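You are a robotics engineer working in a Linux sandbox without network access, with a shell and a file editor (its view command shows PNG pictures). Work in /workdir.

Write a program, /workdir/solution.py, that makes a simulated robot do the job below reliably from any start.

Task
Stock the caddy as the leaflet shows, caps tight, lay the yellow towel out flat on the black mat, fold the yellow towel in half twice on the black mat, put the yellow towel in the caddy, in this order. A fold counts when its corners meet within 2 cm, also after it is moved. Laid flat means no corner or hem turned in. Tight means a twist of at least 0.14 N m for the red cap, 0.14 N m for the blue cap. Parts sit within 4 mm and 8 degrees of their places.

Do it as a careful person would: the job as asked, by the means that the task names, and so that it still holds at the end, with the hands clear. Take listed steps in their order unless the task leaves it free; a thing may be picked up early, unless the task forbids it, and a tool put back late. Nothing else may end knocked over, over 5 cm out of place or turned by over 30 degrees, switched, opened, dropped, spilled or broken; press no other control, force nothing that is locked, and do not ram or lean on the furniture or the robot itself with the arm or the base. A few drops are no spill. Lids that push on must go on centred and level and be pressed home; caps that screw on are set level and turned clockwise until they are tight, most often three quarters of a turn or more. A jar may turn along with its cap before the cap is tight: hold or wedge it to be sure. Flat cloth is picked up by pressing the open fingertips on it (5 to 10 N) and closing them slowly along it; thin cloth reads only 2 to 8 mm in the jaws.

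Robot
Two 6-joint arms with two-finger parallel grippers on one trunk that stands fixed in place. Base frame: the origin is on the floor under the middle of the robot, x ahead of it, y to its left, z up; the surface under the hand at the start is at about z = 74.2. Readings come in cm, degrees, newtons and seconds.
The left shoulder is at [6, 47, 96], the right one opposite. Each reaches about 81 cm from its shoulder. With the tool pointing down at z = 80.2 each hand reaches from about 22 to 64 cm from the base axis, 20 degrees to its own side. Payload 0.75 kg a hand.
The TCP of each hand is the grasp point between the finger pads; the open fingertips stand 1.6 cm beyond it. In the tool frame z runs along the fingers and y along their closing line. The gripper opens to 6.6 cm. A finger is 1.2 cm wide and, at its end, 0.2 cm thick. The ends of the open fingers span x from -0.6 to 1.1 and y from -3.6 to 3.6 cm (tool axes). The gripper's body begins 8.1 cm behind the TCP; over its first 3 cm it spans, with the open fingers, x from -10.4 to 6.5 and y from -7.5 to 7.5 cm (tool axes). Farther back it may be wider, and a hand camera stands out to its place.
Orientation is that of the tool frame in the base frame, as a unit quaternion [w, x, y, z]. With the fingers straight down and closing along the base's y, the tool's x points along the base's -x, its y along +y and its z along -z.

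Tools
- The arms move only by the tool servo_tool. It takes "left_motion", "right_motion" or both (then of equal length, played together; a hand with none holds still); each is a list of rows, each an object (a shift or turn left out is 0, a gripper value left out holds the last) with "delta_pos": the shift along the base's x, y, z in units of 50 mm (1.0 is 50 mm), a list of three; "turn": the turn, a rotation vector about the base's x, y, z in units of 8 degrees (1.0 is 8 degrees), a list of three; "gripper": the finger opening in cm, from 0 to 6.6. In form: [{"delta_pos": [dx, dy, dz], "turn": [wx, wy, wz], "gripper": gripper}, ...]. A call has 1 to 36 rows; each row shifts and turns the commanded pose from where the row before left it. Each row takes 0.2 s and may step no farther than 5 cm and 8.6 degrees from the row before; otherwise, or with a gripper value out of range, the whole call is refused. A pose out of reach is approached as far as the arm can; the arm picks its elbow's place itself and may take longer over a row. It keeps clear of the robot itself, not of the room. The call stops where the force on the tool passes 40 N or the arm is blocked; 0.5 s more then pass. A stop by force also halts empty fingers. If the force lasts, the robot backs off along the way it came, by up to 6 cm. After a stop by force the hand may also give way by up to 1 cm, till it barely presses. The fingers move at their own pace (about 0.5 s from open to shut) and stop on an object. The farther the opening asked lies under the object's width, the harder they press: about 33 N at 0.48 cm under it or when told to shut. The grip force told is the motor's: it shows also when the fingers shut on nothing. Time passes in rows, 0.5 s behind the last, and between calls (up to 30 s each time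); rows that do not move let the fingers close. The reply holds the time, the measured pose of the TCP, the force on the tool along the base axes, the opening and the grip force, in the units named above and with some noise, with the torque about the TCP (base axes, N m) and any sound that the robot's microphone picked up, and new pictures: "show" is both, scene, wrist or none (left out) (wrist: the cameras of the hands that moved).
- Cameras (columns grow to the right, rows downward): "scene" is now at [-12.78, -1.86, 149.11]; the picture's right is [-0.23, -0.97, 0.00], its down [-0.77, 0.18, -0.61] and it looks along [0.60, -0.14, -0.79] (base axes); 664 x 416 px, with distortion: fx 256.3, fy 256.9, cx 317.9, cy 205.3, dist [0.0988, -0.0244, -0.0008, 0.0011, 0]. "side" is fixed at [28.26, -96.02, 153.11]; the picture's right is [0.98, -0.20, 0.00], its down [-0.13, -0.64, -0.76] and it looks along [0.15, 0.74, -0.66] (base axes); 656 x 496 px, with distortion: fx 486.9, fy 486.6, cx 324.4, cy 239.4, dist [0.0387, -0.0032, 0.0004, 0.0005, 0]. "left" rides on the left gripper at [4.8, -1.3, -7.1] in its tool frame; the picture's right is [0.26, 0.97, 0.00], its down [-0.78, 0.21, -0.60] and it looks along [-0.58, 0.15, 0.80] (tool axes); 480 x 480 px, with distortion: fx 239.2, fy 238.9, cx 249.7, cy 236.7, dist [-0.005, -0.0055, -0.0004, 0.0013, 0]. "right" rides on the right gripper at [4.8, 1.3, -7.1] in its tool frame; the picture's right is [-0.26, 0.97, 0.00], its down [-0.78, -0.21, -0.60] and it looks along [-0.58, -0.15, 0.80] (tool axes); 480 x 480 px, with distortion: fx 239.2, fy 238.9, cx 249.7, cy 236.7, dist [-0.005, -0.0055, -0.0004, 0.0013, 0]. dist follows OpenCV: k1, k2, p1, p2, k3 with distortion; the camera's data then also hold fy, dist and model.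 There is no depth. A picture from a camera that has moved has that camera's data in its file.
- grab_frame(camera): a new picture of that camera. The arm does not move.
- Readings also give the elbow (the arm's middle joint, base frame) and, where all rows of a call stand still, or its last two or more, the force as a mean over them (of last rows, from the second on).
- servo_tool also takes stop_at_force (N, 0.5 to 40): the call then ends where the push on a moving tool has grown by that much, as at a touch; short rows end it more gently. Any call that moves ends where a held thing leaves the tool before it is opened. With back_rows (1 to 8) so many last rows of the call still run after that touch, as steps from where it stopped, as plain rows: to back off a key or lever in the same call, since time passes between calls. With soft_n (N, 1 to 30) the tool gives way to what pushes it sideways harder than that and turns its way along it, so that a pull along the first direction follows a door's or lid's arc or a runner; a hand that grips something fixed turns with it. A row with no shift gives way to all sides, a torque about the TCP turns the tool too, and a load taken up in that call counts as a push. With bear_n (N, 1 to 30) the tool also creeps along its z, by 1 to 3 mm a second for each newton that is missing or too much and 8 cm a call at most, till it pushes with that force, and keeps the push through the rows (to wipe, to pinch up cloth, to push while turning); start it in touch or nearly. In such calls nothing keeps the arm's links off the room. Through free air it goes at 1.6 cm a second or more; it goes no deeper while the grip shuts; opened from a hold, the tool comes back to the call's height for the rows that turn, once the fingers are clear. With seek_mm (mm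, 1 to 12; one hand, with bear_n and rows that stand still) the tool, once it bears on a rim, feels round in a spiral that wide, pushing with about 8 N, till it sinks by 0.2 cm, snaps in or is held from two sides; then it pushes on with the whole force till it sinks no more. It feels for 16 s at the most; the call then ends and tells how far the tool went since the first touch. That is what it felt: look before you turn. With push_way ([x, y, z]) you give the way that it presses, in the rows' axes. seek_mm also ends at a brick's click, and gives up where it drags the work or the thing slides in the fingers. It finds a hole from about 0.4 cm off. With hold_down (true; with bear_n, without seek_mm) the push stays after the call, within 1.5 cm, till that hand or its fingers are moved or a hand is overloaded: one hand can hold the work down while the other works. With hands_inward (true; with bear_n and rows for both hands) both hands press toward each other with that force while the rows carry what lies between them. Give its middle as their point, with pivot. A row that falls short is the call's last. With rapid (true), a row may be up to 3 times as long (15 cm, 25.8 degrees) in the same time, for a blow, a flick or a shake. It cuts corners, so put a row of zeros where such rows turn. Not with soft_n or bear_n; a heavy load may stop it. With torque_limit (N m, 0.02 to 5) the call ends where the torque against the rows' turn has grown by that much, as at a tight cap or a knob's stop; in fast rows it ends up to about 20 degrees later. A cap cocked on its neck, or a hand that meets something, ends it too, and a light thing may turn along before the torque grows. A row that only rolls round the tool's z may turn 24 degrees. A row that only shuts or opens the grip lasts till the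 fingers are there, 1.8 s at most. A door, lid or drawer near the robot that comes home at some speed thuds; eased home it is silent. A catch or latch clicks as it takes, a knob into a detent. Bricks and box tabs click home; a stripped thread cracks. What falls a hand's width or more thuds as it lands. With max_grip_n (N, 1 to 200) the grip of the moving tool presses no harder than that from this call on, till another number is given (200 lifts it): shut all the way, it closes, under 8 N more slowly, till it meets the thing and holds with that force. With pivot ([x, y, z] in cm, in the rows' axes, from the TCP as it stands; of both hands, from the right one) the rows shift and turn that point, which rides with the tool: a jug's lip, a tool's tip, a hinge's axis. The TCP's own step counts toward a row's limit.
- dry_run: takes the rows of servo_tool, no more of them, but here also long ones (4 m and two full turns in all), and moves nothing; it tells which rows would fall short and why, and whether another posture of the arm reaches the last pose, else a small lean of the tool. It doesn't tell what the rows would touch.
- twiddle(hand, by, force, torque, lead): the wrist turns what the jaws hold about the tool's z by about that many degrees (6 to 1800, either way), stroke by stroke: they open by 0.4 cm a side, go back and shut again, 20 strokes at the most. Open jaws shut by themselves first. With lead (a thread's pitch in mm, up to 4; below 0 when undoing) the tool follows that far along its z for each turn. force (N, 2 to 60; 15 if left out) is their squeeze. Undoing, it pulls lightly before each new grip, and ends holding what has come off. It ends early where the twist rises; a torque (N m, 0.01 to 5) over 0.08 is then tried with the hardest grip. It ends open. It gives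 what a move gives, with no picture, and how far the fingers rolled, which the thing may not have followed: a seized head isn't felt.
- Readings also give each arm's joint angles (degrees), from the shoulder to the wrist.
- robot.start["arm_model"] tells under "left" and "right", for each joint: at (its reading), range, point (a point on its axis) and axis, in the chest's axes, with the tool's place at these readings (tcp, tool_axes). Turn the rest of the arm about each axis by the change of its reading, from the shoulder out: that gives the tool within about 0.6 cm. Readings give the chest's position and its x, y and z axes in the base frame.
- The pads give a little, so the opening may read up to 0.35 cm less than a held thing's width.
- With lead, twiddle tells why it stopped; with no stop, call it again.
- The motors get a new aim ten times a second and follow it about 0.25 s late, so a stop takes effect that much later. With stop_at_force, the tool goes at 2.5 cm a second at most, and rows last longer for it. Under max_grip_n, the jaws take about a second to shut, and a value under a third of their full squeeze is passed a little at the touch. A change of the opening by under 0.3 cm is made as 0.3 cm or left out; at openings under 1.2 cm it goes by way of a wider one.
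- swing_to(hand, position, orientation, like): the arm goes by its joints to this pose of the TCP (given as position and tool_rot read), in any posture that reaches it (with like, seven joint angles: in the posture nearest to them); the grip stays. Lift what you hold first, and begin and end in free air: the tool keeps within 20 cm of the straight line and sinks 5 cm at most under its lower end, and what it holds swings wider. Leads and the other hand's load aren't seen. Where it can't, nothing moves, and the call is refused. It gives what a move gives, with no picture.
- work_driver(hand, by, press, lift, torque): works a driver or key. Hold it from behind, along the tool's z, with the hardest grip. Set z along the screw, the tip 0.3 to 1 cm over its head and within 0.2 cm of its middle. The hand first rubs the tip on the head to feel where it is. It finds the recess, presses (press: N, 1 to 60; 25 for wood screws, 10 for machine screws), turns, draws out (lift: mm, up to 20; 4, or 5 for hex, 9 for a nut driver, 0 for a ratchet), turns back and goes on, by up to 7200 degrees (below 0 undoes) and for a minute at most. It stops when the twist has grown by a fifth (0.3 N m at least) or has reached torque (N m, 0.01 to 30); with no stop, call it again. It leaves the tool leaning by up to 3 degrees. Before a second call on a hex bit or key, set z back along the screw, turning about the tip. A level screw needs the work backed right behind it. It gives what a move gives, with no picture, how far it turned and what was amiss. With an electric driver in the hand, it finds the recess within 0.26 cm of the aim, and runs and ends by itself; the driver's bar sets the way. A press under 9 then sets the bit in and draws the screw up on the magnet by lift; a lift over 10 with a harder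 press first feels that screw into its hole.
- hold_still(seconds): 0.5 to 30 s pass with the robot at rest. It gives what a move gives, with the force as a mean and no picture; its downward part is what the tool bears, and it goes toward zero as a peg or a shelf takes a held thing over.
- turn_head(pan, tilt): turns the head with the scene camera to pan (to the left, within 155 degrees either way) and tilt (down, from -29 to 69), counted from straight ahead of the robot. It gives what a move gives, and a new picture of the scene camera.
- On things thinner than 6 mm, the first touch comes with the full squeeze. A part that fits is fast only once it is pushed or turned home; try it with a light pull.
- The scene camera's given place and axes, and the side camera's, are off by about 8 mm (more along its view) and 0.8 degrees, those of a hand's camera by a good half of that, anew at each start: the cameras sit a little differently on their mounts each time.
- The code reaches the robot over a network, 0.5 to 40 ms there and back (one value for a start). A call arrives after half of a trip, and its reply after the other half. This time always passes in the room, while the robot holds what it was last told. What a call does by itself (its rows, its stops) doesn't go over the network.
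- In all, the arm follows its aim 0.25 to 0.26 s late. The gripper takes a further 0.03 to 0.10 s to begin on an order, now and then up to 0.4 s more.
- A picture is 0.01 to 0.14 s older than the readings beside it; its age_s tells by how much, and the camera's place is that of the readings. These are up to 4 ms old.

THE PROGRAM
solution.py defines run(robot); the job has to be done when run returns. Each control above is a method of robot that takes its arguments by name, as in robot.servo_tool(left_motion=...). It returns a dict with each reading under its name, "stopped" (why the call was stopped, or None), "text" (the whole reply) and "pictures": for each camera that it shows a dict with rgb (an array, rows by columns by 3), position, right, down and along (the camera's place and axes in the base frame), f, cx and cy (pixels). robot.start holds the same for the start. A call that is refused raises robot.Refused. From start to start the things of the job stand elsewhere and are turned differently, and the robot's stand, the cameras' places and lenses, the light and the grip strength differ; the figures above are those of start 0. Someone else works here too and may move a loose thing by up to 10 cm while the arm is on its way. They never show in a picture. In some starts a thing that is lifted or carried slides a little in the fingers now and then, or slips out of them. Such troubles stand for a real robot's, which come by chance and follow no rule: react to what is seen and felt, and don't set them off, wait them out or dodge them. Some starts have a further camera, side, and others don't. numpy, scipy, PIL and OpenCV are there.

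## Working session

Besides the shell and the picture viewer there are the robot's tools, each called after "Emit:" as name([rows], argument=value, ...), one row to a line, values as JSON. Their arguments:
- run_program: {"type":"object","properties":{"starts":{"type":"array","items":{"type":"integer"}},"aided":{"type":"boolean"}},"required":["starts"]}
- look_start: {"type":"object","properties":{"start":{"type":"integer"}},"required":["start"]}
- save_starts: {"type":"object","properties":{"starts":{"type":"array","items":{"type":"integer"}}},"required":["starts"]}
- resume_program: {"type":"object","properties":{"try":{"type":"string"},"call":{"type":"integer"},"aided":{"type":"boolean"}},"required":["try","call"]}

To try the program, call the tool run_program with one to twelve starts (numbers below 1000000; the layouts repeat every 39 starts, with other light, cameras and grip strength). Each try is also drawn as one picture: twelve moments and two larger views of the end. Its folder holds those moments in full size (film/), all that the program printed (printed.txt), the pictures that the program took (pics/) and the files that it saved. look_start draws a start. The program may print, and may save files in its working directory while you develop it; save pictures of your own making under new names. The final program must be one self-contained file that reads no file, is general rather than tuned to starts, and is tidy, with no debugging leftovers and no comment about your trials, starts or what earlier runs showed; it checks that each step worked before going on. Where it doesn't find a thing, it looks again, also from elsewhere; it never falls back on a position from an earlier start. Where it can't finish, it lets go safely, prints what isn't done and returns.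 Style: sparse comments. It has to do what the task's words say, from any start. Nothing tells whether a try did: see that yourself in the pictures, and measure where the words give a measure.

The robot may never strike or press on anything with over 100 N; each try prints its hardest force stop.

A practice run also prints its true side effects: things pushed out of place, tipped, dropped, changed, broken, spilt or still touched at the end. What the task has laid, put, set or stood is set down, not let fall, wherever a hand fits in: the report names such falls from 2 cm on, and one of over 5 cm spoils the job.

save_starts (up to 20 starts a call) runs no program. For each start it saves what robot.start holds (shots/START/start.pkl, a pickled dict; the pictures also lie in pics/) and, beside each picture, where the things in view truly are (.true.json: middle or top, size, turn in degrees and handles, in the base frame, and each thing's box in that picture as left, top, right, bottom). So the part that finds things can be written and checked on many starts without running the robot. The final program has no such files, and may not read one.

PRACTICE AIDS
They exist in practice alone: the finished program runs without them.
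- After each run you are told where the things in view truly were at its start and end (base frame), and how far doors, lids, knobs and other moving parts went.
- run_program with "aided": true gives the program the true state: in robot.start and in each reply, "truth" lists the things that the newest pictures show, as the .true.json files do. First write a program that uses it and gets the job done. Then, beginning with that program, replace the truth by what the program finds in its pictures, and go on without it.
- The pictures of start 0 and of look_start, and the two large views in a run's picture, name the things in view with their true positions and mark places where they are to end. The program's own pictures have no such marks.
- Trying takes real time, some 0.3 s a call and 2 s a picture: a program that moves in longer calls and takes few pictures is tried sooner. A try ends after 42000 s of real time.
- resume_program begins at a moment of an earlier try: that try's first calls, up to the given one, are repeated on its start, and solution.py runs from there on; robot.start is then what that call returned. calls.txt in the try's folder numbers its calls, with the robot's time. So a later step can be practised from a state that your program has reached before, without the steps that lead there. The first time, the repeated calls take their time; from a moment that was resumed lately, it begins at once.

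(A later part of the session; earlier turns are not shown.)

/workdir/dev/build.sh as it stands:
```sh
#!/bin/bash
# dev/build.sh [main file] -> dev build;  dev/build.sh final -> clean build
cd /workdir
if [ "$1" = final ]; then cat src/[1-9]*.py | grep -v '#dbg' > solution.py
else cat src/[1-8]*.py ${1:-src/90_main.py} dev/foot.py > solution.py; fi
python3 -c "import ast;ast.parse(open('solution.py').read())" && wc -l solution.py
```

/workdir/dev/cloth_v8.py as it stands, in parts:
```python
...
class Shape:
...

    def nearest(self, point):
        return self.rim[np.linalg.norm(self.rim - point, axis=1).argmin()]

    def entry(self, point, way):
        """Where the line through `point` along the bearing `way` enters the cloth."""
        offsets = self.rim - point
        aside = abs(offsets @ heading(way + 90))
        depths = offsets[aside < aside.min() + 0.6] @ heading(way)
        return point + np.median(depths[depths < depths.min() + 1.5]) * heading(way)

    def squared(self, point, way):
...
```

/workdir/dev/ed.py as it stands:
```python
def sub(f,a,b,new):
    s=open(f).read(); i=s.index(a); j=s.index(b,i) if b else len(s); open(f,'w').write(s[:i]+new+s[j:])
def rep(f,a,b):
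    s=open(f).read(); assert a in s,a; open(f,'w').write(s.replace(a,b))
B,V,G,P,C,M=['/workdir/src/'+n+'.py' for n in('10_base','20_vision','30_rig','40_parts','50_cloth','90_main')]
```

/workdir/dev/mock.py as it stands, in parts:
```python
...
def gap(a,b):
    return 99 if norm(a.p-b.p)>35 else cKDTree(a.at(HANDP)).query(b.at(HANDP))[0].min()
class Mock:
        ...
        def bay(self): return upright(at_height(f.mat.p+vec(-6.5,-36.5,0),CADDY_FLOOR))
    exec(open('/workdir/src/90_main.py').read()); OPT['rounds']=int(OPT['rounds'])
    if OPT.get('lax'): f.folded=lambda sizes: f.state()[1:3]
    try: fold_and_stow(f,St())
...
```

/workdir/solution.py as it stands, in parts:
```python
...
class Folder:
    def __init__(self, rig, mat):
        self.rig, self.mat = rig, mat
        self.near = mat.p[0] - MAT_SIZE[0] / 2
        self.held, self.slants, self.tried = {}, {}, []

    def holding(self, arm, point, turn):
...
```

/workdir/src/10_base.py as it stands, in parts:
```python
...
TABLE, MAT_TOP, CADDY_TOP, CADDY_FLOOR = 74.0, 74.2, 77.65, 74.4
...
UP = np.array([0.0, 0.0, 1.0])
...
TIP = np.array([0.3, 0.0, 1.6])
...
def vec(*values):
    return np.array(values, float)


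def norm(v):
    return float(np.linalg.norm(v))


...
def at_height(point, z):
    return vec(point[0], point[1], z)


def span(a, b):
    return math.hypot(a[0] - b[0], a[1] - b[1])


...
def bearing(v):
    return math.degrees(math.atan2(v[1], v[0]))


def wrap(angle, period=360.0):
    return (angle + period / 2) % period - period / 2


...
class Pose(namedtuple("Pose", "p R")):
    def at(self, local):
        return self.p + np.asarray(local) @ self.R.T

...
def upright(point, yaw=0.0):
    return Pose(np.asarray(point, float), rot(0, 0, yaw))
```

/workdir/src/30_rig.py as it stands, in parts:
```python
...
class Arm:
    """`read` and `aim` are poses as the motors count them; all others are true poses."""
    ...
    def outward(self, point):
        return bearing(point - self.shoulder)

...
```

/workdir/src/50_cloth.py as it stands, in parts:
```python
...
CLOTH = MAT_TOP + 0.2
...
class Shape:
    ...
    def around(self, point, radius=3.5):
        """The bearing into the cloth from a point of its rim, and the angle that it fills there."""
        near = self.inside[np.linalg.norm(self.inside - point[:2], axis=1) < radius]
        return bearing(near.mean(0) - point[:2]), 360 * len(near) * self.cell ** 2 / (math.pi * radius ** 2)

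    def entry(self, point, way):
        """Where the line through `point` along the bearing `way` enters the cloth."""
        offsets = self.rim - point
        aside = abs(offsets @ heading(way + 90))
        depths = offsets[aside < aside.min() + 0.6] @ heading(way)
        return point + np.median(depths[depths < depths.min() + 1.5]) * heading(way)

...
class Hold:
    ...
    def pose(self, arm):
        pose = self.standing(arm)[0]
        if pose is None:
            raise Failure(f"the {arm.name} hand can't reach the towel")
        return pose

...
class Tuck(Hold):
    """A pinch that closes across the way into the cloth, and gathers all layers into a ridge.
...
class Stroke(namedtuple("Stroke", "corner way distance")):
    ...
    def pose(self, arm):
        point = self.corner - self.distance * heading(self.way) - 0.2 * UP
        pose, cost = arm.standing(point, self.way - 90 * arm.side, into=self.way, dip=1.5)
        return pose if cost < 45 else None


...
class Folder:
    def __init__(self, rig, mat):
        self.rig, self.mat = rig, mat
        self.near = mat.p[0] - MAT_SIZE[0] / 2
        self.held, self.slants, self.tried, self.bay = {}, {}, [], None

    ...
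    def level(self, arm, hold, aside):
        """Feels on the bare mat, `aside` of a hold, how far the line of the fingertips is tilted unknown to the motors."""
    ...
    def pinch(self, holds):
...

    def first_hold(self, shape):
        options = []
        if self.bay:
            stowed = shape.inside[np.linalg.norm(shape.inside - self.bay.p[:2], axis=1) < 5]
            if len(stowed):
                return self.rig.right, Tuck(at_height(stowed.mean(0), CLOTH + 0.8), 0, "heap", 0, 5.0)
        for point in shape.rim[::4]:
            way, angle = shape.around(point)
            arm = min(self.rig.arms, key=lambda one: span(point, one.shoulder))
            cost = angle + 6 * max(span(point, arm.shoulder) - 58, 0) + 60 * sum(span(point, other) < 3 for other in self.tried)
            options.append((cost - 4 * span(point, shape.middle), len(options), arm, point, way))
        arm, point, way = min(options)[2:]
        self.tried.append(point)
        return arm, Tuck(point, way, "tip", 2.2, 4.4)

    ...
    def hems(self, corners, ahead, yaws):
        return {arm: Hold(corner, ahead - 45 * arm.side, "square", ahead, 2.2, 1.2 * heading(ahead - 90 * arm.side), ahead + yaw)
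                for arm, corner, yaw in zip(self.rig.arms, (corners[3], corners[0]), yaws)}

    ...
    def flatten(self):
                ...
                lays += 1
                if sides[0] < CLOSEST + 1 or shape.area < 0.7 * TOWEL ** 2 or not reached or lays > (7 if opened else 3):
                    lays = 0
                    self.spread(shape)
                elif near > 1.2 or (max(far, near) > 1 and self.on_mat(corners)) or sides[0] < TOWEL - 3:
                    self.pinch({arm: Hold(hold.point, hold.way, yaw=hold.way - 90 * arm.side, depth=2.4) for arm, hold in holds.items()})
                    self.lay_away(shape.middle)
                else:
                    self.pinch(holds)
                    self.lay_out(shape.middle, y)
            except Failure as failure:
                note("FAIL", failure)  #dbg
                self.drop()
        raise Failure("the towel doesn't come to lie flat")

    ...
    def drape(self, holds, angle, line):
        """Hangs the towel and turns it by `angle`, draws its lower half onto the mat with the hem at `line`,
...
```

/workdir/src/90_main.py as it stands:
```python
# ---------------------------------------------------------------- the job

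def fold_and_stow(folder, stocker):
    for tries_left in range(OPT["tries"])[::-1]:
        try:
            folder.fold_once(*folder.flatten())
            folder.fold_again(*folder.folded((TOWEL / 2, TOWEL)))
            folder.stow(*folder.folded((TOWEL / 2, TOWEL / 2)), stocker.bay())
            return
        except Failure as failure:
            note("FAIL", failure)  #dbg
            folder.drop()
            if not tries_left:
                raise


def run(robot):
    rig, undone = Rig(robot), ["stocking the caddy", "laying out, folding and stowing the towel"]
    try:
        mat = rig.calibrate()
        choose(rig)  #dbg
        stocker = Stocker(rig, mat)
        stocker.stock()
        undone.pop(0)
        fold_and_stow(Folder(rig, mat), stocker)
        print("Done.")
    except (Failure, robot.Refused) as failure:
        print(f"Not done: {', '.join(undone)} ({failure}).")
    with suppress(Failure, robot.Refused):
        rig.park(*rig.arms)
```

```bash
cd /workdir && cat > dev/t58.py <<'E'
import sys
sys.argv=['x']; __name__='m'
exec(open('/workdir/dev/mock.py').read())
class Fake:
    def __init__(s): s.arms=s.left,s.right=Arm('left',1),Arm('right',-1); s.best=(99,)
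    def move(s,paths,**k):
        for a,b in zip(paths[s.left],paths[s.right]):
            g=gap(a,b)
            if g<s.best[0]: s.best=(round(g,2),a.at(TIP).round(),b.at(TIP).round())
        for arm in paths: arm.read=paths[arm][-1]; arm.width=.2
    def look(s,arm): raise KeyError
def snap(*a): pass
ECHO=False
for lx,ly,cy in((46,-17,-8),(46.5,-17,-8),(46.5,-17,-15),(46.5,-18.7,-20),(48.5,-17,-8),(48.5,-17,-15),(48.5,-19,-8),(48.5,-19,-15),(47.5,-18,-15)):
    rig=Fake(); f=Folder(rig,upright(vec(49.5,-13,MAT_TOP)))
    cs=[vec(31,cy-16,CLOTH),None,None,vec(31,cy+16,CLOTH)]
    holds=f.hems(cs,0,(-90,-90))
    for arm,h in holds.items():
        p=h.pose(arm); f.held[arm]=p.at(TIP)+3*UP,wrap(bearing(p.R[:,1])-90-arm.outward(h.point))
    try: f.drape(holds,90,vec(lx,ly,CLOTH))
    except KeyError: pass
    print(lx,ly,cy,rig.best)
E
python3 dev/t58.py; grep -h "RESYNC" runs/041_start*/notes.txt | cut -c1-140 | awk '{$1="";print}' | sort | uniq -c | sort -rn | head
```

```text
46 -17 -8 (np.float64(2.76), array([31.,  4., 89.]), array([61.,  4., 89.]))
46.5 -17 -8 (np.float64(2.53), array([32.,  3., 92.]), array([61.,  3., 92.]))
46.5 -17 -15 (np.float64(2.53), array([32.,  3., 92.]), array([61.,  3., 92.]))
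46.5 -18.7 -20 (np.float64(2.51), array([32.,  3., 91.]), array([61.,  3., 91.]))
48.5 -17 -8 (np.float64(1.73), array([34.,  0., 94.]), array([63.,  0., 94.]))
48.5 -17 -15 (np.float64(1.73), array([34.,  0., 94.]), array([63.,  0., 94.]))
48.5 -19 -8 (np.float64(1.9), array([34.,  1., 92.]), array([63.,  1., 92.]))
48.5 -19 -15 (np.float64(1.9), array([34.,  1., 92.]), array([63.,  1., 92.]))
47.5 -18 -15 (np.float64(2.21), array([33.,  2., 92.]), array([62.,  2., 92.]))
      2  RESYNC right stopped in row 4 (right hand): the held thing left the tool; the commanded pose is now the measured one
      2  RESYNC right ['right hand out of reach, approached as far as the arm can: row 6 (row 6: joint 2 at its end (1 is at the shoulder); short
      2  RESYNC right ['right hand out of reach, approached as far as the arm can: row 1 (row 1: joint 2 at its end (1 is at the shoulder); short
      2  RESYNC left stopped in row 4 (right hand): the held thing left the tool; the commanded pose is now the measured one
      1  RESYNC right stopped in row 24 (right hand): the held thing left the tool; the commanded pose is now the measured one
      1  RESYNC right stopped in row 1 (left hand): the held thing left the tool; the commanded pose is now the measured one
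      1  RESYNC right ['right hand out of reach, approached as far as the arm can: row 9 (row 9: joint 2 at its end (1 is at the shoulder); short
      1  RESYNC right ['right hand out of reach, approached as far as the arm can: row 7 (row 7: joint 2 at its end (1 is at the shoulder); short
      1  RESYNC right ['right hand out of reach, approached as far as the arm can: row 5 (row 5: joint 2 at its end (1 is at the shoulder); short
      1  RESYNC right ['right hand out of reach, approached as far as the arm can: row 4 (row 4: joint 2 at its end (1 is at the shoulder); short
```

```bash
cd /workdir && sed -i "s/    if OPT.get('lax'): f.folded=lambda sizes: f.state()\[1:3\]/    if OPT.get('lax'): f.folded=lambda sizes: f.state()[1:3]; f.left_behind=lambda arm: 0/" dev/mock.py && (timeout 560 python3 dev/mock.py 49.5 -8 1 late=140 lax=1 again=900 > /tmp/m1.txt 2>&1 & timeout 560 python3 dev/mock.py 44.5 -23 1 late=140 lax=1 again=900 > /tmp/m2.txt 2>&1; wait); tail -18 /tmp/m1.txt; tail -18 /tmp/m2.txt
```

```text
    raise Failure(f"the {arm.name} hand can't reach the towel")
Failure: the left hand can't reach the towel

1 state 537.56 -37.18 [20.59 21.98 24.96 21.92] 2.82 False 1.00 [45.00 25.00] [57.25 6.75] [70.75 27.75] [55.00 43.00]
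1 judged False False 0 0
93 state 1078.19 -0.84 [31.75 32.26 31.77 33.01] 0.94 False 120.20 [35.75 -15.50] [68.00 -16.25] [69.25 15.50] [36.25 16.25]
101 state 1078.19 -0.84 [31.75 32.26 31.77 33.01] 0.94 False 130.10 [35.75 -15.50] [68.00 -16.25] [69.25 15.50] [36.25 16.25]
101 judged True True 0.12 0.08
129 state 1046.44 0.00 [31.00 33.00 31.00 32.50] 1.95 True 161.10 [29.75 -23.50] [62.75 -23.50] [62.50 7.50] [30.00 7.50]
137 state 1046.44 0.00 [31.00 33.00 31.00 32.50] 1.95 True 171.40 [29.75 -23.50] [62.75 -23.50] [62.50 7.50] [30.00 7.50]
137 judged True False 0.00 0.11
192 state 526.19 0.51 [15.25 32.28 14.11 34.00] 1.59 True 233.70 [32.75 -17.75] [65.00 -16.25] [66.75 -2.25] [32.75 -2.50]
242 end [47.32 -16.96 74.40] [3.28 2.63 0.00] [-3.42 2.77 0.00] 10.00
272 state 251.81 0.00 [15.75 14.25 15.76 14.75] 0.97 True 314.20 [33.25 -16.75] [47.50 -17.00] [48.00 -1.25] [33.25 -1.00]
303 @peeled 0 open None top 81.6 own [[47.4,-16.7,81.2],[46.0,-15.1,81.4],[40.5,-15.8,74.4],[43.2,-16.6,77.6]]
338 stowed 329.44 [-0.79 1.79 0.00] 17.00
360 FAIL the left hand can't reach the towel
clock 415.7999999998957 gap (np.float64(1.3664375750138238), array([34.17,  0.18, 95.96]), array([62.42, -0.45, 95.59]))

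1 state 537.88 -37.18 [20.59 21.98 24.96 21.92] 2.82 False 1.00 [45.00 25.00] [57.25 6.75] [70.75 27.75] [55.00 43.00]
1 judged False False 0 0
93 state 1072.69 4.04 [32.08 32.31 32.33 32.33] 0.43 False 120.80 [36.00 -17.75] [68.25 -15.75] [66.00 16.50] [33.75 14.25]
101 state 1072.69 4.04 [32.08 32.31 32.33 32.33] 0.43 False 130.70 [36.00 -17.75] [68.25 -15.75] [66.00 16.50] [33.75 14.25]
101 judged True True 0.08 0.04
131 state 981.31 0.49 [30.50 32.00 31.75 32.52] 3.25 True 163.70 [26.50 -35.50] [58.50 -35.75] [58.50 -4.00] [26.00 -5.00]
131 judged False False 0 0
159 state 1030.69 -4.40 [32.27 28.80 31.39 32.87] 2.09 True 195.10 [27.75 -36.25] [56.50 -38.00] [59.50 -6.75] [26.75 -4.00]
167 state 1030.69 -4.40 [32.27 28.80 31.39 32.87] 2.09 True 206.20 [27.75 -36.25] [56.50 -38.00] [59.50 -6.75] [26.75 -4.00]
167 judged True False 0.06 0.10
221 state 489.75 8.06 [15.30 33.54 13.95 31.04] 1.43 False 267.40 [33.50 -19.00] [66.50 -13.00] [63.00 0.50] [32.25 -3.75]
271 end [49.31 -16.13 74.40] [2.90 3.04 0.00] [-3.76 2.30 0.00] 10.00
301 state 297.00 7.97 [15.66 17.41 14.14 17.40] 2.37 True 347.70 [35.00 -19.75] [52.00 -16.00] [50.00 -2.00] [32.75 -4.25]
332 @peeled 0 open None top 81.8 own [[47.6,-16.2,81.1],[49.1,-17.8,80.0],[49.9,-17.7,81.8],[49.5,-16.9,79.7]]
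367 stowed 208.25 [0.97 -0.89 0.00] 9.75
389 FAIL the left hand can't reach the towel
clock 450.8999999998638 gap (np.float64(1.171316498284682), array([31.96,  2.09, 92.5 ]), array([60.66,  3.59, 92.06]))
```

```bash
cd /workdir && python3 - <<'E'
exec(open('/workdir/dev/ed.py').read())
sub(C,'    def first_hold(self, shape):','        for point in shape.rim[::4]:','''    def nearest(self, point):
        return min(self.rig.arms, key=lambda arm: span(point, arm.shoulder))

    def first_hold(self, shape):
        """A tip of the heap; or the middle of a folded towel, where only the top layer comes up."""
        stowed, options = self.bay and span(shape.closest(self.bay.p), self.bay.p) < 5, []
        if stowed or self.layered:
            point, self.layered = shape.closest(self.bay.p if stowed else shape.middle).copy(), False
            return self.nearest(point), Tuck(point + 0.7 * UP, self.nearest(point).outward(point), "heap", 0, 5.0)
''')
rep(C,'''            way, angle = shape.around(point)
            arm = min(self.rig.arms, key=lambda one: span(point, one.shoulder))
''','''            arm, (way, angle) = self.nearest(point), shape.around(point)
''')
rep(C,'.closest(self.bay.p if stowed else shape.middle).copy()','.closest(self.bay.p if stowed else shape.middle)')
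rep(C,'    def entry(self, point, way):','''    def closest(self, point):
        return at_height(self.inside[np.linalg.norm(self.inside - point[:2], axis=1).argmin()], CLOTH)

    def entry(self, point, way):''')
rep(C,'self.held, self.slants, self.tried, self.bay = {}, {}, [], None','self.held, self.slants, self.tried = {}, {}, []\n        self.layered, self.bay = False, None')
rep(C,'''        self.pinch(holds)
        line = vec(''','''        self.pinch(holds)
        self.layered = True
        line = vec(''')
E
(timeout 560 python3 dev/mock.py 44.5 -8 1 late=140 lax=1 again=900 > /tmp/m1.txt 2>&1 ; wait); tail -8 /tmp/m1.txt; dev/build.sh
```

```text
207 judged True False 0.07 0.15
261 state 515.31 0.00 [14.77 32.00 15.21 33.75] 1.60 True 321.70 [30.25 -17.00] [62.25 -17.50] [64.75 -2.50] [31.00 -2.25]
311 end [46.79 -17.40 74.40] [3.40 2.52 0.00] [-3.50 2.72 0.00] 10.00
341 state 253.75 -1.85 [16.52 14.50 15.13 15.82] 1.45 True 402.00 [32.50 -17.50] [47.00 -17.50] [49.00 -2.50] [33.25 -1.00]
372 @peeled 0 open None top 81.4 own [[46.5,-16.7,79.8],[45.4,-16.0,81.4],[42.8,-18.1,78.2],[45.3,-17.8,77.0]]
407 stowed 242.25 [0.51 -1.31 0.00] 11.50
429 FAIL the left hand can't reach the towel
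clock 502.59999999981676 gap (np.float64(2.2082926471988236), array([33.12, -4.85, 79.6 ]), array([ 34.44, -15.32,  78.89]))
1759 solution.py
```

Emit:
run_program(starts=[0,1,2,3,5,10,11,16,28,29,20,31], aided=true)

```text
start 0: the program ran to its end; ended at 981 s after 787 calls; force stops 1, the hardest at 40 N; side effects: none; picture: runs/042_start0/film.png
truly, at the start (base frame, cm): red sample bottle middle [42.7, 34.9, 78.3], turned 135.0 degrees; blue sample bottle middle [41.1, 21.8, 78.3], turned -28.0 degrees; red cap middle [26.6, 22.5, 74.8], turned 170.0 degrees; blue cap middle [32.8, 34.2, 74.8], turned -126.0 degrees; yellow towel middle [53.1, 29.8, 76.1], its own corners [[47.7, 30.5, 74.1], [47.2, 19.0, 74.1], [52.9, 20.0, 75.8], [55.8, 44.0, 74.1]], 20% lying open; black mat top [44.5, -8.0, 74.2], turned -90.0 degrees; caddy top [38.0, -44.5, 74.4], turned -90.0 degrees
truly, at the end (base frame, cm): red sample bottle middle [52.8, -38.6, 78.7], turned -121.0 degrees; blue sample bottle middle [52.7, -50.2, 78.7], turned 49.0 degrees; red cap middle [52.8, -38.6, 82.5], turned -46.0 degrees; blue cap middle [52.7, -50.2, 82.5], turned -58.0 degrees; yellow towel middle [36.9, -43.0, 75.8], its own corners [[45.0, -49.3, 75.7], [43.9, -50.3, 76.0], [43.1, -49.3, 74.5], [43.0, -49.3, 74.6]], 18% lying open; black mat top [44.5, -8.0, 74.2], turned -90.0 degrees; caddy top [38.2, -44.4, 74.4], turned -90.0 degrees; caddy middle [41.7, -44.4, 75.8], turned -90.0 degrees
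Done.

start 1: the program ran to its end; ended at 906 s after 740 calls; force stops 0; side effects: none; picture: runs/042_start1/film.png
truly, at the start (base frame, cm): red sample bottle middle [34.6, 20.8, 78.3], turned -137.0 degrees; blue sample bottle middle [31.3, 43.7, 78.3], turned -67.0 degrees; red cap middle [44.1, 31.8, 74.8], turned 56.0 degrees; blue cap middle [25.3, 23.1, 74.8], turned -23.0 degrees; yellow towel middle [54.9, 31.3, 76.2], its own corners [[48.4, 29.7, 74.1], [53.6, 20.4, 74.1], [58.3, 21.4, 74.1], [57.2, 45.8, 74.6]], 23% lying open; black mat top [44.5, -8.0, 74.2], turned -90.0 degrees; caddy top [38.0, -44.5, 74.4], turned -90.0 degrees
truly, at the end (base frame, cm): red sample bottle middle [52.7, -38.6, 78.7], turned -24.0 degrees; blue sample bottle middle [52.7, -50.3, 78.7], turned 10.0 degrees; red cap middle [52.7, -38.6, 82.5], turned 157.0 degrees; blue cap middle [52.7, -50.3, 82.5], turned 100.0 degrees; yellow towel middle [49.7, 1.7, 74.4], its own corners [[65.9, 15.6, 75.6], [35.6, 18.9, 74.6], [32.9, -13.1, 75.0], [65.3, -15.0, 74.4]], 95% lying open; black mat top [44.5, -8.0, 74.2], turned -90.0 degrees; caddy top [38.2, -44.5, 74.4], turned -90.0 degrees; caddy middle [41.7, -44.5, 75.8], turned -90.0 degrees
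Done.

start 2: the program ran to its end; ended at 787 s after 625 calls; force stops 0; side effects: none; picture: runs/042_start2/film.png
truly, at the start (base frame, cm): red sample bottle middle [35.7, 6.2, 78.4], turned -46.0 degrees; blue sample bottle middle [30.8, 28.3, 78.3], turned 47.0 degrees; red cap middle [38.0, 15.9, 74.8], turned 95.0 degrees; blue cap middle [29.0, 15.9, 74.8], turned -155.0 degrees; yellow towel middle [56.4, 17.7, 76.0], its own corners [[50.1, 17.0, 74.1], [53.8, 6.1, 74.1], [60.0, 9.1, 74.9], [57.8, 31.3, 74.1]], 22% lying open; black mat top [44.5, -18.0, 74.2], turned -90.0 degrees; caddy top [38.0, -54.5, 74.4], turned -90.0 degrees
truly, at the end (base frame, cm): red sample bottle middle [52.7, -48.8, 78.7], turned 51.0 degrees; blue sample bottle middle [52.8, -60.3, 78.7], turned 132.0 degrees; red cap middle [52.7, -48.8, 82.5], turned -177.0 degrees; blue cap middle [52.8, -60.3, 82.5], turned -52.0 degrees; yellow towel middle [37.2, -29.0, 76.2], its own corners [[39.5, -21.8, 74.3], [37.2, -24.9, 74.3], [37.8, -23.7, 74.3], [37.7, -22.2, 74.6]], 17% lying open; black mat top [44.5, -18.0, 74.2], turned -90.0 degrees; caddy top [38.2, -54.5, 74.4], turned -90.0 degrees; caddy middle [41.7, -54.5, 75.8], turned -90.0 degrees
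Not done: laying out, folding and stowing the towel (the left hand can't reach the towel).

start 3: the program ran to its end; ended at 127 s after 109 calls; force stops 0; side effects: none; picture: runs/042_start3/film.png
truly, at the start (base frame, cm): red sample bottle middle [33.5, 22.6, 78.3], turned 60.0 degrees; blue sample bottle middle [42.2, 11.7, 78.3], turned 65.0 degrees; red cap middle [25.9, 15.7, 74.8], turned -158.0 degrees; blue cap middle [40.7, 34.8, 74.8], turned -97.0 degrees; yellow towel middle [56.2, 18.2, 75.9], its own corners [[49.7, 17.5, 74.1], [51.1, 6.1, 74.1], [60.5, 9.9, 75.0], [56.0, 30.6, 74.2]], 23% lying open; black mat top [44.5, -18.0, 74.2], turned -90.0 degrees; caddy top [38.0, -54.5, 74.4], turned -90.0 degrees
truly, at the end (base frame, cm): red sample bottle middle [52.4, -48.7, 78.7], turned -35.0 degrees; blue sample bottle middle [52.4, -60.4, 78.7], turned -36.0 degrees; red cap middle [25.9, 15.7, 74.8], turned -158.0 degrees; blue cap middle [40.7, 34.8, 74.8], turned -97.0 degrees; yellow towel middle [56.2, 18.2, 75.9], its own corners [[49.7, 17.5, 74.1], [51.1, 6.1, 74.1], [60.5, 9.9, 75.0], [56.0, 30.6, 74.2]], 23% lying open; black mat top [44.5, -18.0, 74.2], turned -90.0 degrees; caddy top [38.0, -54.5, 74.4], turned -90.0 degrees; caddy middle [41.5, -54.5, 75.8], turned -90.0 degrees
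Not done: stocking the caddy, laying out, folding and stowing the towel (the left hand can't reach that far).

start 5: the program ran to its end; ended at 818 s after 637 calls; force stops 0; side effects: none; picture: runs/042_start5/film.png
truly, at the start (base frame, cm): red sample bottle middle [30.6, 12.4, 78.3], turned 79.0 degrees; blue sample bottle middle [36.7, 20.4, 78.3], turned -44.0 degrees; red cap middle [39.5, 11.3, 74.8], turned -114.0 degrees; blue cap middle [38.3, 32.0, 74.8], turned -3.0 degrees; yellow towel middle [58.5, 22.6, 76.0], its own corners [[52.6, 23.1, 74.1], [54.1, 11.5, 74.1], [55.0, 14.3, 77.4], [60.0, 36.5, 74.1]], 21% lying open; black mat top [44.5, -18.0, 74.2], turned -90.0 degrees; caddy top [38.0, -54.5, 74.4], turned -90.0 degrees; caddy middle [41.5, -54.5, 75.8], turned -90.0 degrees
truly, at the end (base frame, cm): red sample bottle middle [52.7, -48.7, 78.7], turned -162.0 degrees; blue sample bottle middle [52.7, -60.3, 78.7], turned 57.0 degrees; red cap middle [52.7, -48.7, 82.5], turned -14.0 degrees; blue cap middle [52.7, -60.3, 82.5], turned 79.0 degrees; yellow towel middle [34.2, -42.0, 76.3], its own corners [[28.5, -28.2, 74.3], [29.0, -32.7, 75.9], [43.4, -57.8, 75.3], [25.5, -33.2, 76.7]], 27% lying open; black mat top [44.5, -18.0, 74.2], turned -90.0 degrees; caddy top [38.2, -54.5, 74.4], turned -90.0 degrees; caddy middle [41.7, -54.5, 75.8], turned -90.0 degrees
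Not done: laying out, folding and stowing the towel (the towel doesn't lie in the caddy).

start 10: the program ran to its end; ended at 767 s after 625 calls; force stops 0; side effects: none; picture: runs/042_start10/film.png
truly, at the start (base frame, cm): red sample bottle middle [35.8, 30.6, 78.3], turned -122.0 degrees; blue sample bottle middle [26.2, 40.3, 78.3], turned 93.0 degrees; red cap middle [39.5, 40.9, 74.8], turned 38.0 degrees; blue cap middle [34.9, 22.8, 74.8], turned 152.0 degrees; yellow towel middle [56.1, 29.8, 76.0], its own corners [[50.7, 27.7, 74.1], [54.9, 18.0, 74.1], [56.7, 20.4, 75.0], [50.5, 41.0, 74.1]], 20% lying open; black mat top [44.5, -8.0, 74.2], turned -90.0 degrees; caddy top [38.0, -44.5, 74.4], turned -90.0 degrees
truly, at the end (base frame, cm): red sample bottle middle [52.7, -38.7, 78.7], turned 13.0 degrees; blue sample bottle middle [52.6, -50.3, 78.7], turned 173.0 degrees; red cap middle [52.7, -38.7, 82.5], turned 141.0 degrees; blue cap middle [52.6, -50.3, 82.5], turned -104.0 degrees; yellow towel middle [36.4, -35.1, 76.3], its own corners [[44.0, -32.7, 75.7], [43.8, -48.2, 74.5], [42.6, -48.6, 75.4], [43.0, -30.1, 74.5]], 25% lying open; black mat top [44.5, -8.0, 74.2], turned -90.0 degrees; caddy top [38.2, -44.5, 74.4], turned -90.0 degrees; caddy middle [41.7, -44.5, 75.8], turned -90.0 degrees
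Not done: laying out, folding and stowing the towel (the towel doesn't lie in the caddy).

start 11: the program ran to its end; ended at 714 s after 560 calls; force stops 0; side effects: none; picture: runs/042_start11/film.png
truly, at the start (base frame, cm): red sample bottle middle [37.0, 22.2, 78.3], turned -34.0 degrees; blue sample bottle middle [28.6, 25.9, 78.3], turned 66.0 degrees; red cap middle [31.3, 40.2, 74.8], turned -141.0 degrees; blue cap middle [45.2, 37.9, 74.8], turned 4.0 degrees; yellow towel middle [55.2, 29.2, 76.2], its own corners [[49.3, 27.6, 74.1], [51.4, 17.5, 74.1], [54.0, 20.1, 75.7], [60.0, 37.9, 74.6]], 18% lying open; black mat top [44.5, -8.0, 74.2], turned -90.0 degrees; caddy top [38.0, -44.5, 74.4], turned -90.0 degrees
truly, at the end (base frame, cm): red sample bottle middle [52.7, -38.7, 78.7], turned -84.0 degrees; blue sample bottle middle [52.7, -50.2, 78.7], turned 173.0 degrees; red cap middle [52.7, -38.7, 82.5], turned -54.0 degrees; blue cap middle [52.7, -50.2, 82.5], turned 84.0 degrees; yellow towel middle [43.2, -12.0, 74.8], its own corners [[48.1, -22.2, 74.3], [50.7, -19.0, 75.3], [49.9, -18.3, 75.8], [53.0, -18.0, 75.2]], 29% lying open; black mat top [44.5, -8.0, 74.2], turned -90.0 degrees; caddy top [38.2, -44.4, 74.4], turned -90.0 degrees; caddy middle [41.7, -44.4, 75.8], turned -90.0 degrees
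Not done: laying out, folding and stowing the towel (the fold is not even).

start 16: the program ran to its end; ended at 975 s after 772 calls; force stops 0; side effects: none; picture: runs/042_start16/film.png
truly, at the start (base frame, cm): red sample bottle middle [49.1, 8.6, 78.3], turned -49.0 degrees; blue sample bottle middle [45.7, 30.2, 78.3], turned -163.0 degrees; red cap middle [40.8, 14.6, 74.8], turned -170.0 degrees; blue cap middle [35.8, 29.4, 74.8], turned -141.0 degrees; yellow towel middle [58.6, 23.0, 76.0], its own corners [[53.1, 19.9, 74.1], [57.2, 10.5, 74.3], [62.2, 14.6, 75.6], [56.1, 37.7, 74.7]], 20% lying open; black mat top [49.5, -18.0, 74.2], turned -90.0 degrees; caddy top [43.0, -54.5, 74.4], turned -90.0 degrees
truly, at the end (base frame, cm): red sample bottle middle [57.7, -48.7, 78.7], turned 42.0 degrees; blue sample bottle middle [57.9, -60.3, 78.7], turned -95.0 degrees; red cap middle [57.7, -48.7, 82.5], turned -78.0 degrees; blue cap middle [57.9, -60.3, 82.5], turned -65.0 degrees; yellow towel middle [53.1, -0.8, 74.5], its own corners [[36.4, -14.3, 74.3], [68.9, -15.6, 74.4], [69.1, 13.1, 76.6], [42.9, 12.7, 75.0]], 87% lying open; black mat top [49.5, -18.0, 74.2], turned -90.0 degrees; caddy top [43.3, -54.5, 74.4], turned -90.0 degrees; caddy middle [46.8, -54.5, 75.8], turned -90.0 degrees
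Not done: laying out, folding and stowing the towel (the towel doesn't come to lie flat).

start 28: the program ran to its end; ended at 726 s after 556 calls; force stops 0; side effects: none; picture: runs/042_start28/film.png
truly, at the start (base frame, cm): red sample bottle middle [47.1, 15.6, 78.3], turned 120.0 degrees; blue sample bottle middle [43.5, 30.0, 78.3], turned -175.0 degrees; red cap middle [36.6, 25.4, 74.8], turned -76.0 degrees; blue cap middle [35.8, 17.6, 74.8], turned -46.0 degrees; yellow towel middle [59.4, 20.0, 75.9], its own corners [[53.5, 20.9, 74.1], [51.6, 10.9, 74.9], [56.7, 11.2, 75.7], [66.1, 32.7, 74.1]], 21% lying open; black mat top [49.5, -18.0, 74.2], turned -90.0 degrees; caddy top [43.0, -54.5, 74.4], turned -90.0 degrees
truly, at the end (base frame, cm): red sample bottle middle [57.8, -48.6, 78.7], turned -126.0 degrees; blue sample bottle middle [57.7, -60.2, 78.7], turned -140.0 degrees; red cap middle [57.8, -48.6, 82.5], turned 36.0 degrees; blue cap middle [57.7, -60.2, 82.5], turned 10.0 degrees; yellow towel middle [49.3, -24.3, 75.0], its own corners [[34.2, -18.3, 74.8], [33.4, -22.2, 75.1], [64.3, -23.6, 74.3], [65.0, -23.2, 76.3]], 28% lying open; black mat top [49.5, -18.0, 74.2], turned -90.0 degrees; caddy top [43.2, -54.5, 74.4], turned -90.0 degrees; caddy middle [46.7, -54.5, 75.8], turned -90.0 degrees
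Not done: laying out, folding and stowing the towel (the towel is not in the fingers).

start 29: the program ran to its end; ended at 809 s after 658 calls; force stops 1, the hardest at 42 N; side effects: none; picture: runs/042_start29/film.png
truly, at the start (base frame, cm): red sample bottle middle [40.6, 25.3, 78.3], turned -116.0 degrees; blue sample bottle middle [45.6, 16.3, 78.3], turned -52.0 degrees; red cap middle [32.1, 23.6, 74.8], turned 5.0 degrees; blue cap middle [48.9, 30.6, 74.8], turned -177.0 degrees; yellow towel middle [61.1, 24.3, 76.0], its own corners [[55.3, 22.7, 74.1], [58.9, 12.2, 74.2], [62.5, 15.3, 76.3], [61.2, 38.6, 74.1]], 21% lying open; black mat top [49.5, -13.0, 74.2], turned -90.0 degrees; caddy top [43.0, -49.5, 74.4], turned -90.0 degrees
truly, at the end (base frame, cm): red sample bottle middle [57.8, -43.6, 78.7], turned -27.0 degrees; blue sample bottle middle [57.8, -55.2, 78.7], turned 47.0 degrees; red cap middle [57.8, -43.6, 82.5], turned 105.0 degrees; blue cap middle [57.8, -55.2, 82.5], turned -95.0 degrees; yellow towel middle [41.4, -29.2, 76.3], its own corners [[44.0, -21.3, 74.3], [44.9, -22.7, 75.0], [43.2, -22.2, 74.3], [34.0, -35.1, 74.3]], 17% lying open; black mat top [49.5, -13.0, 74.2], turned -90.0 degrees; caddy top [43.3, -49.4, 74.4], turned -90.0 degrees; caddy middle [46.8, -49.4, 75.8], turned -90.0 degrees
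Not done: laying out, folding and stowing the towel (the left hand can't reach the towel).

start 20: the program ran to its end; ended at 804 s after 630 calls; force stops 0; side effects: none; picture: runs/042_start20/film.png
truly, at the start (base frame, cm): red sample bottle middle [27.9, 6.1, 78.3], turned 79.0 degrees; blue sample bottle middle [40.9, 20.6, 78.3], turned 6.0 degrees; red cap middle [41.6, 4.1, 74.8], turned -142.0 degrees; blue cap middle [40.2, 13.6, 74.8], turned 116.0 degrees; yellow towel middle [58.5, 14.8, 76.1], its own corners [[52.4, 14.6, 74.1], [54.2, 3.3, 74.1], [57.4, 5.9, 78.8], [61.2, 29.0, 74.1]], 21% lying open; black mat top [44.5, -23.0, 74.2], turned -90.0 degrees; caddy top [38.0, -59.5, 74.4], turned -90.0 degrees; caddy middle [41.5, -59.5, 75.8], turned -90.0 degrees
truly, at the end (base frame, cm): red sample bottle middle [52.6, -53.7, 78.7], turned -156.0 degrees; blue sample bottle middle [52.7, -65.3, 78.7], turned 115.0 degrees; red cap middle [52.6, -53.7, 82.5], turned -28.0 degrees; blue cap middle [52.7, -65.3, 82.5], turned -141.0 degrees; yellow towel middle [37.6, -29.3, 76.0], its own corners [[39.3, -21.3, 74.6], [41.3, -28.3, 74.3], [40.2, -18.1, 74.5], [36.5, -21.6, 74.3]], 18% lying open; black mat top [44.5, -23.0, 74.2], turned -90.0 degrees; caddy top [38.2, -59.5, 74.4], turned -90.0 degrees; caddy middle [41.7, -59.5, 75.8], turned -90.0 degrees
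Not done: laying out, folding and stowing the towel (the left hand can't reach the towel).

start 31: the program ran to its end; ended at 1038 s after 839 calls; force stops 11, the hardest at 40 N; side effects: none; picture: runs/042_start31/film.png
truly, at the start (base frame, cm): red sample bottle middle [41.9, 7.6, 78.3], turned -70.0 degrees; blue sample bottle middle [33.3, 12.8, 78.3], turned -58.0 degrees; red cap middle [41.4, 20.6, 74.8], turned -128.0 degrees; blue cap middle [32.6, 5.2, 74.8], turned 95.0 degrees; yellow towel middle [56.1, 18.4, 76.0], its own corners [[50.0, 17.5, 74.1], [54.3, 6.8, 74.5], [56.9, 9.0, 74.4], [55.5, 32.1, 75.2]], 22% lying open; black mat top [44.5, -23.0, 74.2], turned -90.0 degrees; caddy top [38.0, -59.5, 74.4], turned -90.0 degrees
truly, at the end (base frame, cm): red sample bottle middle [52.8, -53.7, 78.7], turned 27.0 degrees; blue sample bottle middle [52.8, -65.3, 78.7], turned 29.0 degrees; red cap middle [52.8, -53.7, 82.5], turned -41.0 degrees; blue cap middle [52.8, -65.3, 82.5], turned -164.0 degrees; yellow towel middle [36.5, -55.8, 76.2], its own corners [[42.5, -64.7, 74.5], [40.4, -62.0, 75.0], [44.0, -65.0, 75.2], [42.9, -65.2, 74.9]], 22% lying open; black mat top [44.5, -23.0, 74.2], turned -90.0 degrees; caddy top [38.2, -59.5, 74.4], turned -90.0 degrees; caddy middle [41.7, -59.5, 75.8], turned -90.0 degrees
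Done.
```

```bash
cd /workdir; python3 dev/stages.py 042; for s in 0 1 2 3 5 10 11 16 20 28 29 31; do echo "== $s"; grep -E " (FAIL|level|OPT|LATE|stowed|EXC)|@peeled" runs/042_start$s/notes.txt | sed 's/open None.*//; s/ open 0.*//' | cut -c1-150; done
```

```text
0: flat@582 0.97 | f1 near [-0.5  0.4] far [-0.7 -0.1] | f2@716 2.2 [-0.1  0. ][1.9 0.2][-0.1 -0.6] z76.3 | peel 0.0 [5.4 5.5 7.1 7. ] | end 2.0
1: flat@414 1.0 | f1 near [-0.4  0.2] far [-0.8  0.7] | f2@550 11.2 [-2.5 -1.6][-0.1 -1.3][-10.8   1.9] z76.4 | peel 0.0 [5.2 5.6 4.9 3.6] | end 26.3
2: flat@397 0.95 | f1 near [0.2 0.2] far [-0.7 -1. ] | f2@532 1.6 [-0.4 -1.1][ 0.4 -1.2][-1.1 -0.8] z76.2 | peel 0.0 [5.3 6.1 6.  7.4] | end 2.8
3:
5: flat@430 0.97 | f1 near [-0.3  1.3] far [-0.7  1.1] | f2@566 5.1 [-4.8 -1.8][-3.4  2.2][-2.8 -0.2] z75.3 | peel 0.0 [6.2 4.6 6.  6.5] | end 33.1
10: flat@419 0.98 | f1 near [ 0.3 -0.3] far [-0.1  0.3] | f2@554 4.2 [-2.  -2.3][ 2.1 -1.2][-0.5 -1. ] z75.6 | peel 0.1 [0.6 0.5 5.1 5.9] | end 18.5
11: flat@423 0.99 | f1 near [0.7 0.5] far [0.4 0.5] | f2@559 6.5 [-2.6 -3.2][2.3 1. ][-0.8  0.7] z75.8
16:
20: flat@401 0.99 | f1 near [ 0.7 -0.7] far [0.1 0.6] | f2@536 2.0 [-1.2 -1.1][ 0.8 -1.5][-1.1 -1.1] z75.5 | peel 0.0 [5.5 5.7 4.9 7.9] | end 4.7
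28:
29: flat@429 0.97 | f1 near [ 0.3 -0.4] far [-0.8  1.6] | f2@564 12.4 [-2.5 -0.9][-0.3 -1.6][-12.    2.5] z75.7 | peel 0.0 [5.6 5.2 7.6 1.8] | end 22.2
31: flat@634 0.99 | f1 near [-0.2  0.8] far [-1.3  2.1] | f2@769 3.6 [-1.8  1.8][ 1.2 -0.2][-0.8 -0.5] z76.3 | peel 0.0 [5.4 5.1 7.2 7.3] | end 4.7
== 0
16 OPT {'rounds': 9, 'tries': 1, 'late': 750, 'order': 1, 'again': 800}
513 FAIL the towel doesn't come into the fingers
582 LATE
655 level [74.25 74.20 74.23 74.21] 0.30
737 level [74.14 74.18 74.15 74.18] -0.27
750 @peeled 0.00
787 stowed 178.69 [-0.00 1.08 0.00] 9.47
== 1
16 OPT {'rounds': 9, 'tries': 1, 'late': 750, 'order': 1, 'again': 800}
488 level [74.18 74.14 74.19 74.14] 0.41
570 level [74.08 74.09 74.08 74.12] -0.20
582 @peeled 0.00
619 stowed 245.69 [-1.55 1.59 0.00] 11.41
== 2
16 OPT {'rounds': 9, 'tries': 1, 'late': 750, 'order': -1, 'again': 800}
471 level [74.26 74.26 74.25 74.29] -0.10
552 level [74.21 74.24 74.23 74.23] -0.10
564 @peeled 0.00
601 stowed 175.06 [-0.77 -0.28 0.00] 9.70
624 FAIL the left hand can't reach the towel
== 3
16 OPT {'rounds': 9, 'tries': 1, 'late': 750, 'order': 1, 'again': 800}
97 FAIL the left hand can't reach that far
100 FAIL the left hand can't reach that far
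103 FAIL the left hand can't reach that far
106 FAIL the left hand can't reach that far
== 5
16 OPT {'rounds': 9, 'tries': 1, 'late': 750, 'order': -1, 'again': 800}
102 FAIL the red cap is not where it was
504 level [74.31 74.31 74.29 74.30] -0.08
587 level [74.32 74.30 74.32 74.30] 0.18
599 @peeled 0.00
636 stowed 277.50 [-3.18 12.62 0.00] 26.10
636 FAIL the towel doesn't lie in the caddy
== 10
16 OPT {'rounds': 9, 'tries': 1, 'late': 750, 'order': 1, 'again': 800}
493 level [74.36 74.38 74.35 74.36] -0.11
575 level [74.40 74.36 74.39 74.39] 0.19
587 @peeled 0.05
624 stowed 248.25 [-0.52 10.05 0.00] 24.44
624 FAIL the towel doesn't lie in the caddy
== 11
16 OPT {'rounds': 9, 'tries': 1, 'late': 750, 'order': -1, 'again': 800}
497 level [74.31 74.30 74.31 74.28] 0.20
559 FAIL the fold is not even
== 16
16 OPT {'rounds': 9, 'tries': 1, 'late': 750, 'order': 1, 'again': 800}
623 LATE
674 LATE
771 FAIL the towel doesn't come to lie flat
== 20
16 OPT {'rounds': 9, 'tries': 1, 'late': 750, 'order': -1, 'again': 800}
474 level [74.15 74.14 74.17 74.15] 0.15
557 level [74.11 74.16 74.10 74.16] -0.52
569 @peeled 0.00
606 stowed 181.38 [0.91 0.57 0.00] 8.93
629 FAIL the left hand can't reach the towel
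== 28
16 OPT {'rounds': 9, 'tries': 1, 'late': 750, 'order': 1, 'again': 800}
554 FAIL the towel is not in the fingers
== 29
16 OPT {'rounds': 9, 'tries': 1, 'late': 750, 'order': 1, 'again': 800}
503 level [74.28 74.31 74.30 74.32] -0.19
584 level [74.29 74.29 74.29 74.30] -0.04
597 @peeled 0.00
634 stowed 200.88 [-0.61 1.14 0.00] 9.37
657 FAIL the left hand can't reach the towel
== 31
16 OPT {'rounds': 9, 'tries': 1, 'late': 750, 'order': -1, 'again': 800}
264 FAIL the towel is not in the fingers
525 FAIL stopped in row 4 (left hand): the force on the tool passed its limit at 40 N (the readings are from after the stop); the commanded pose is no
634 LATE
708 level [74.31 74.30 74.30 74.30] 0.04
790 level [74.29 74.28 74.29 74.28] 0.13
802 @peeled 0.00
839 stowed 185.38 [-0.50 1.97 0.00] 9.67
```

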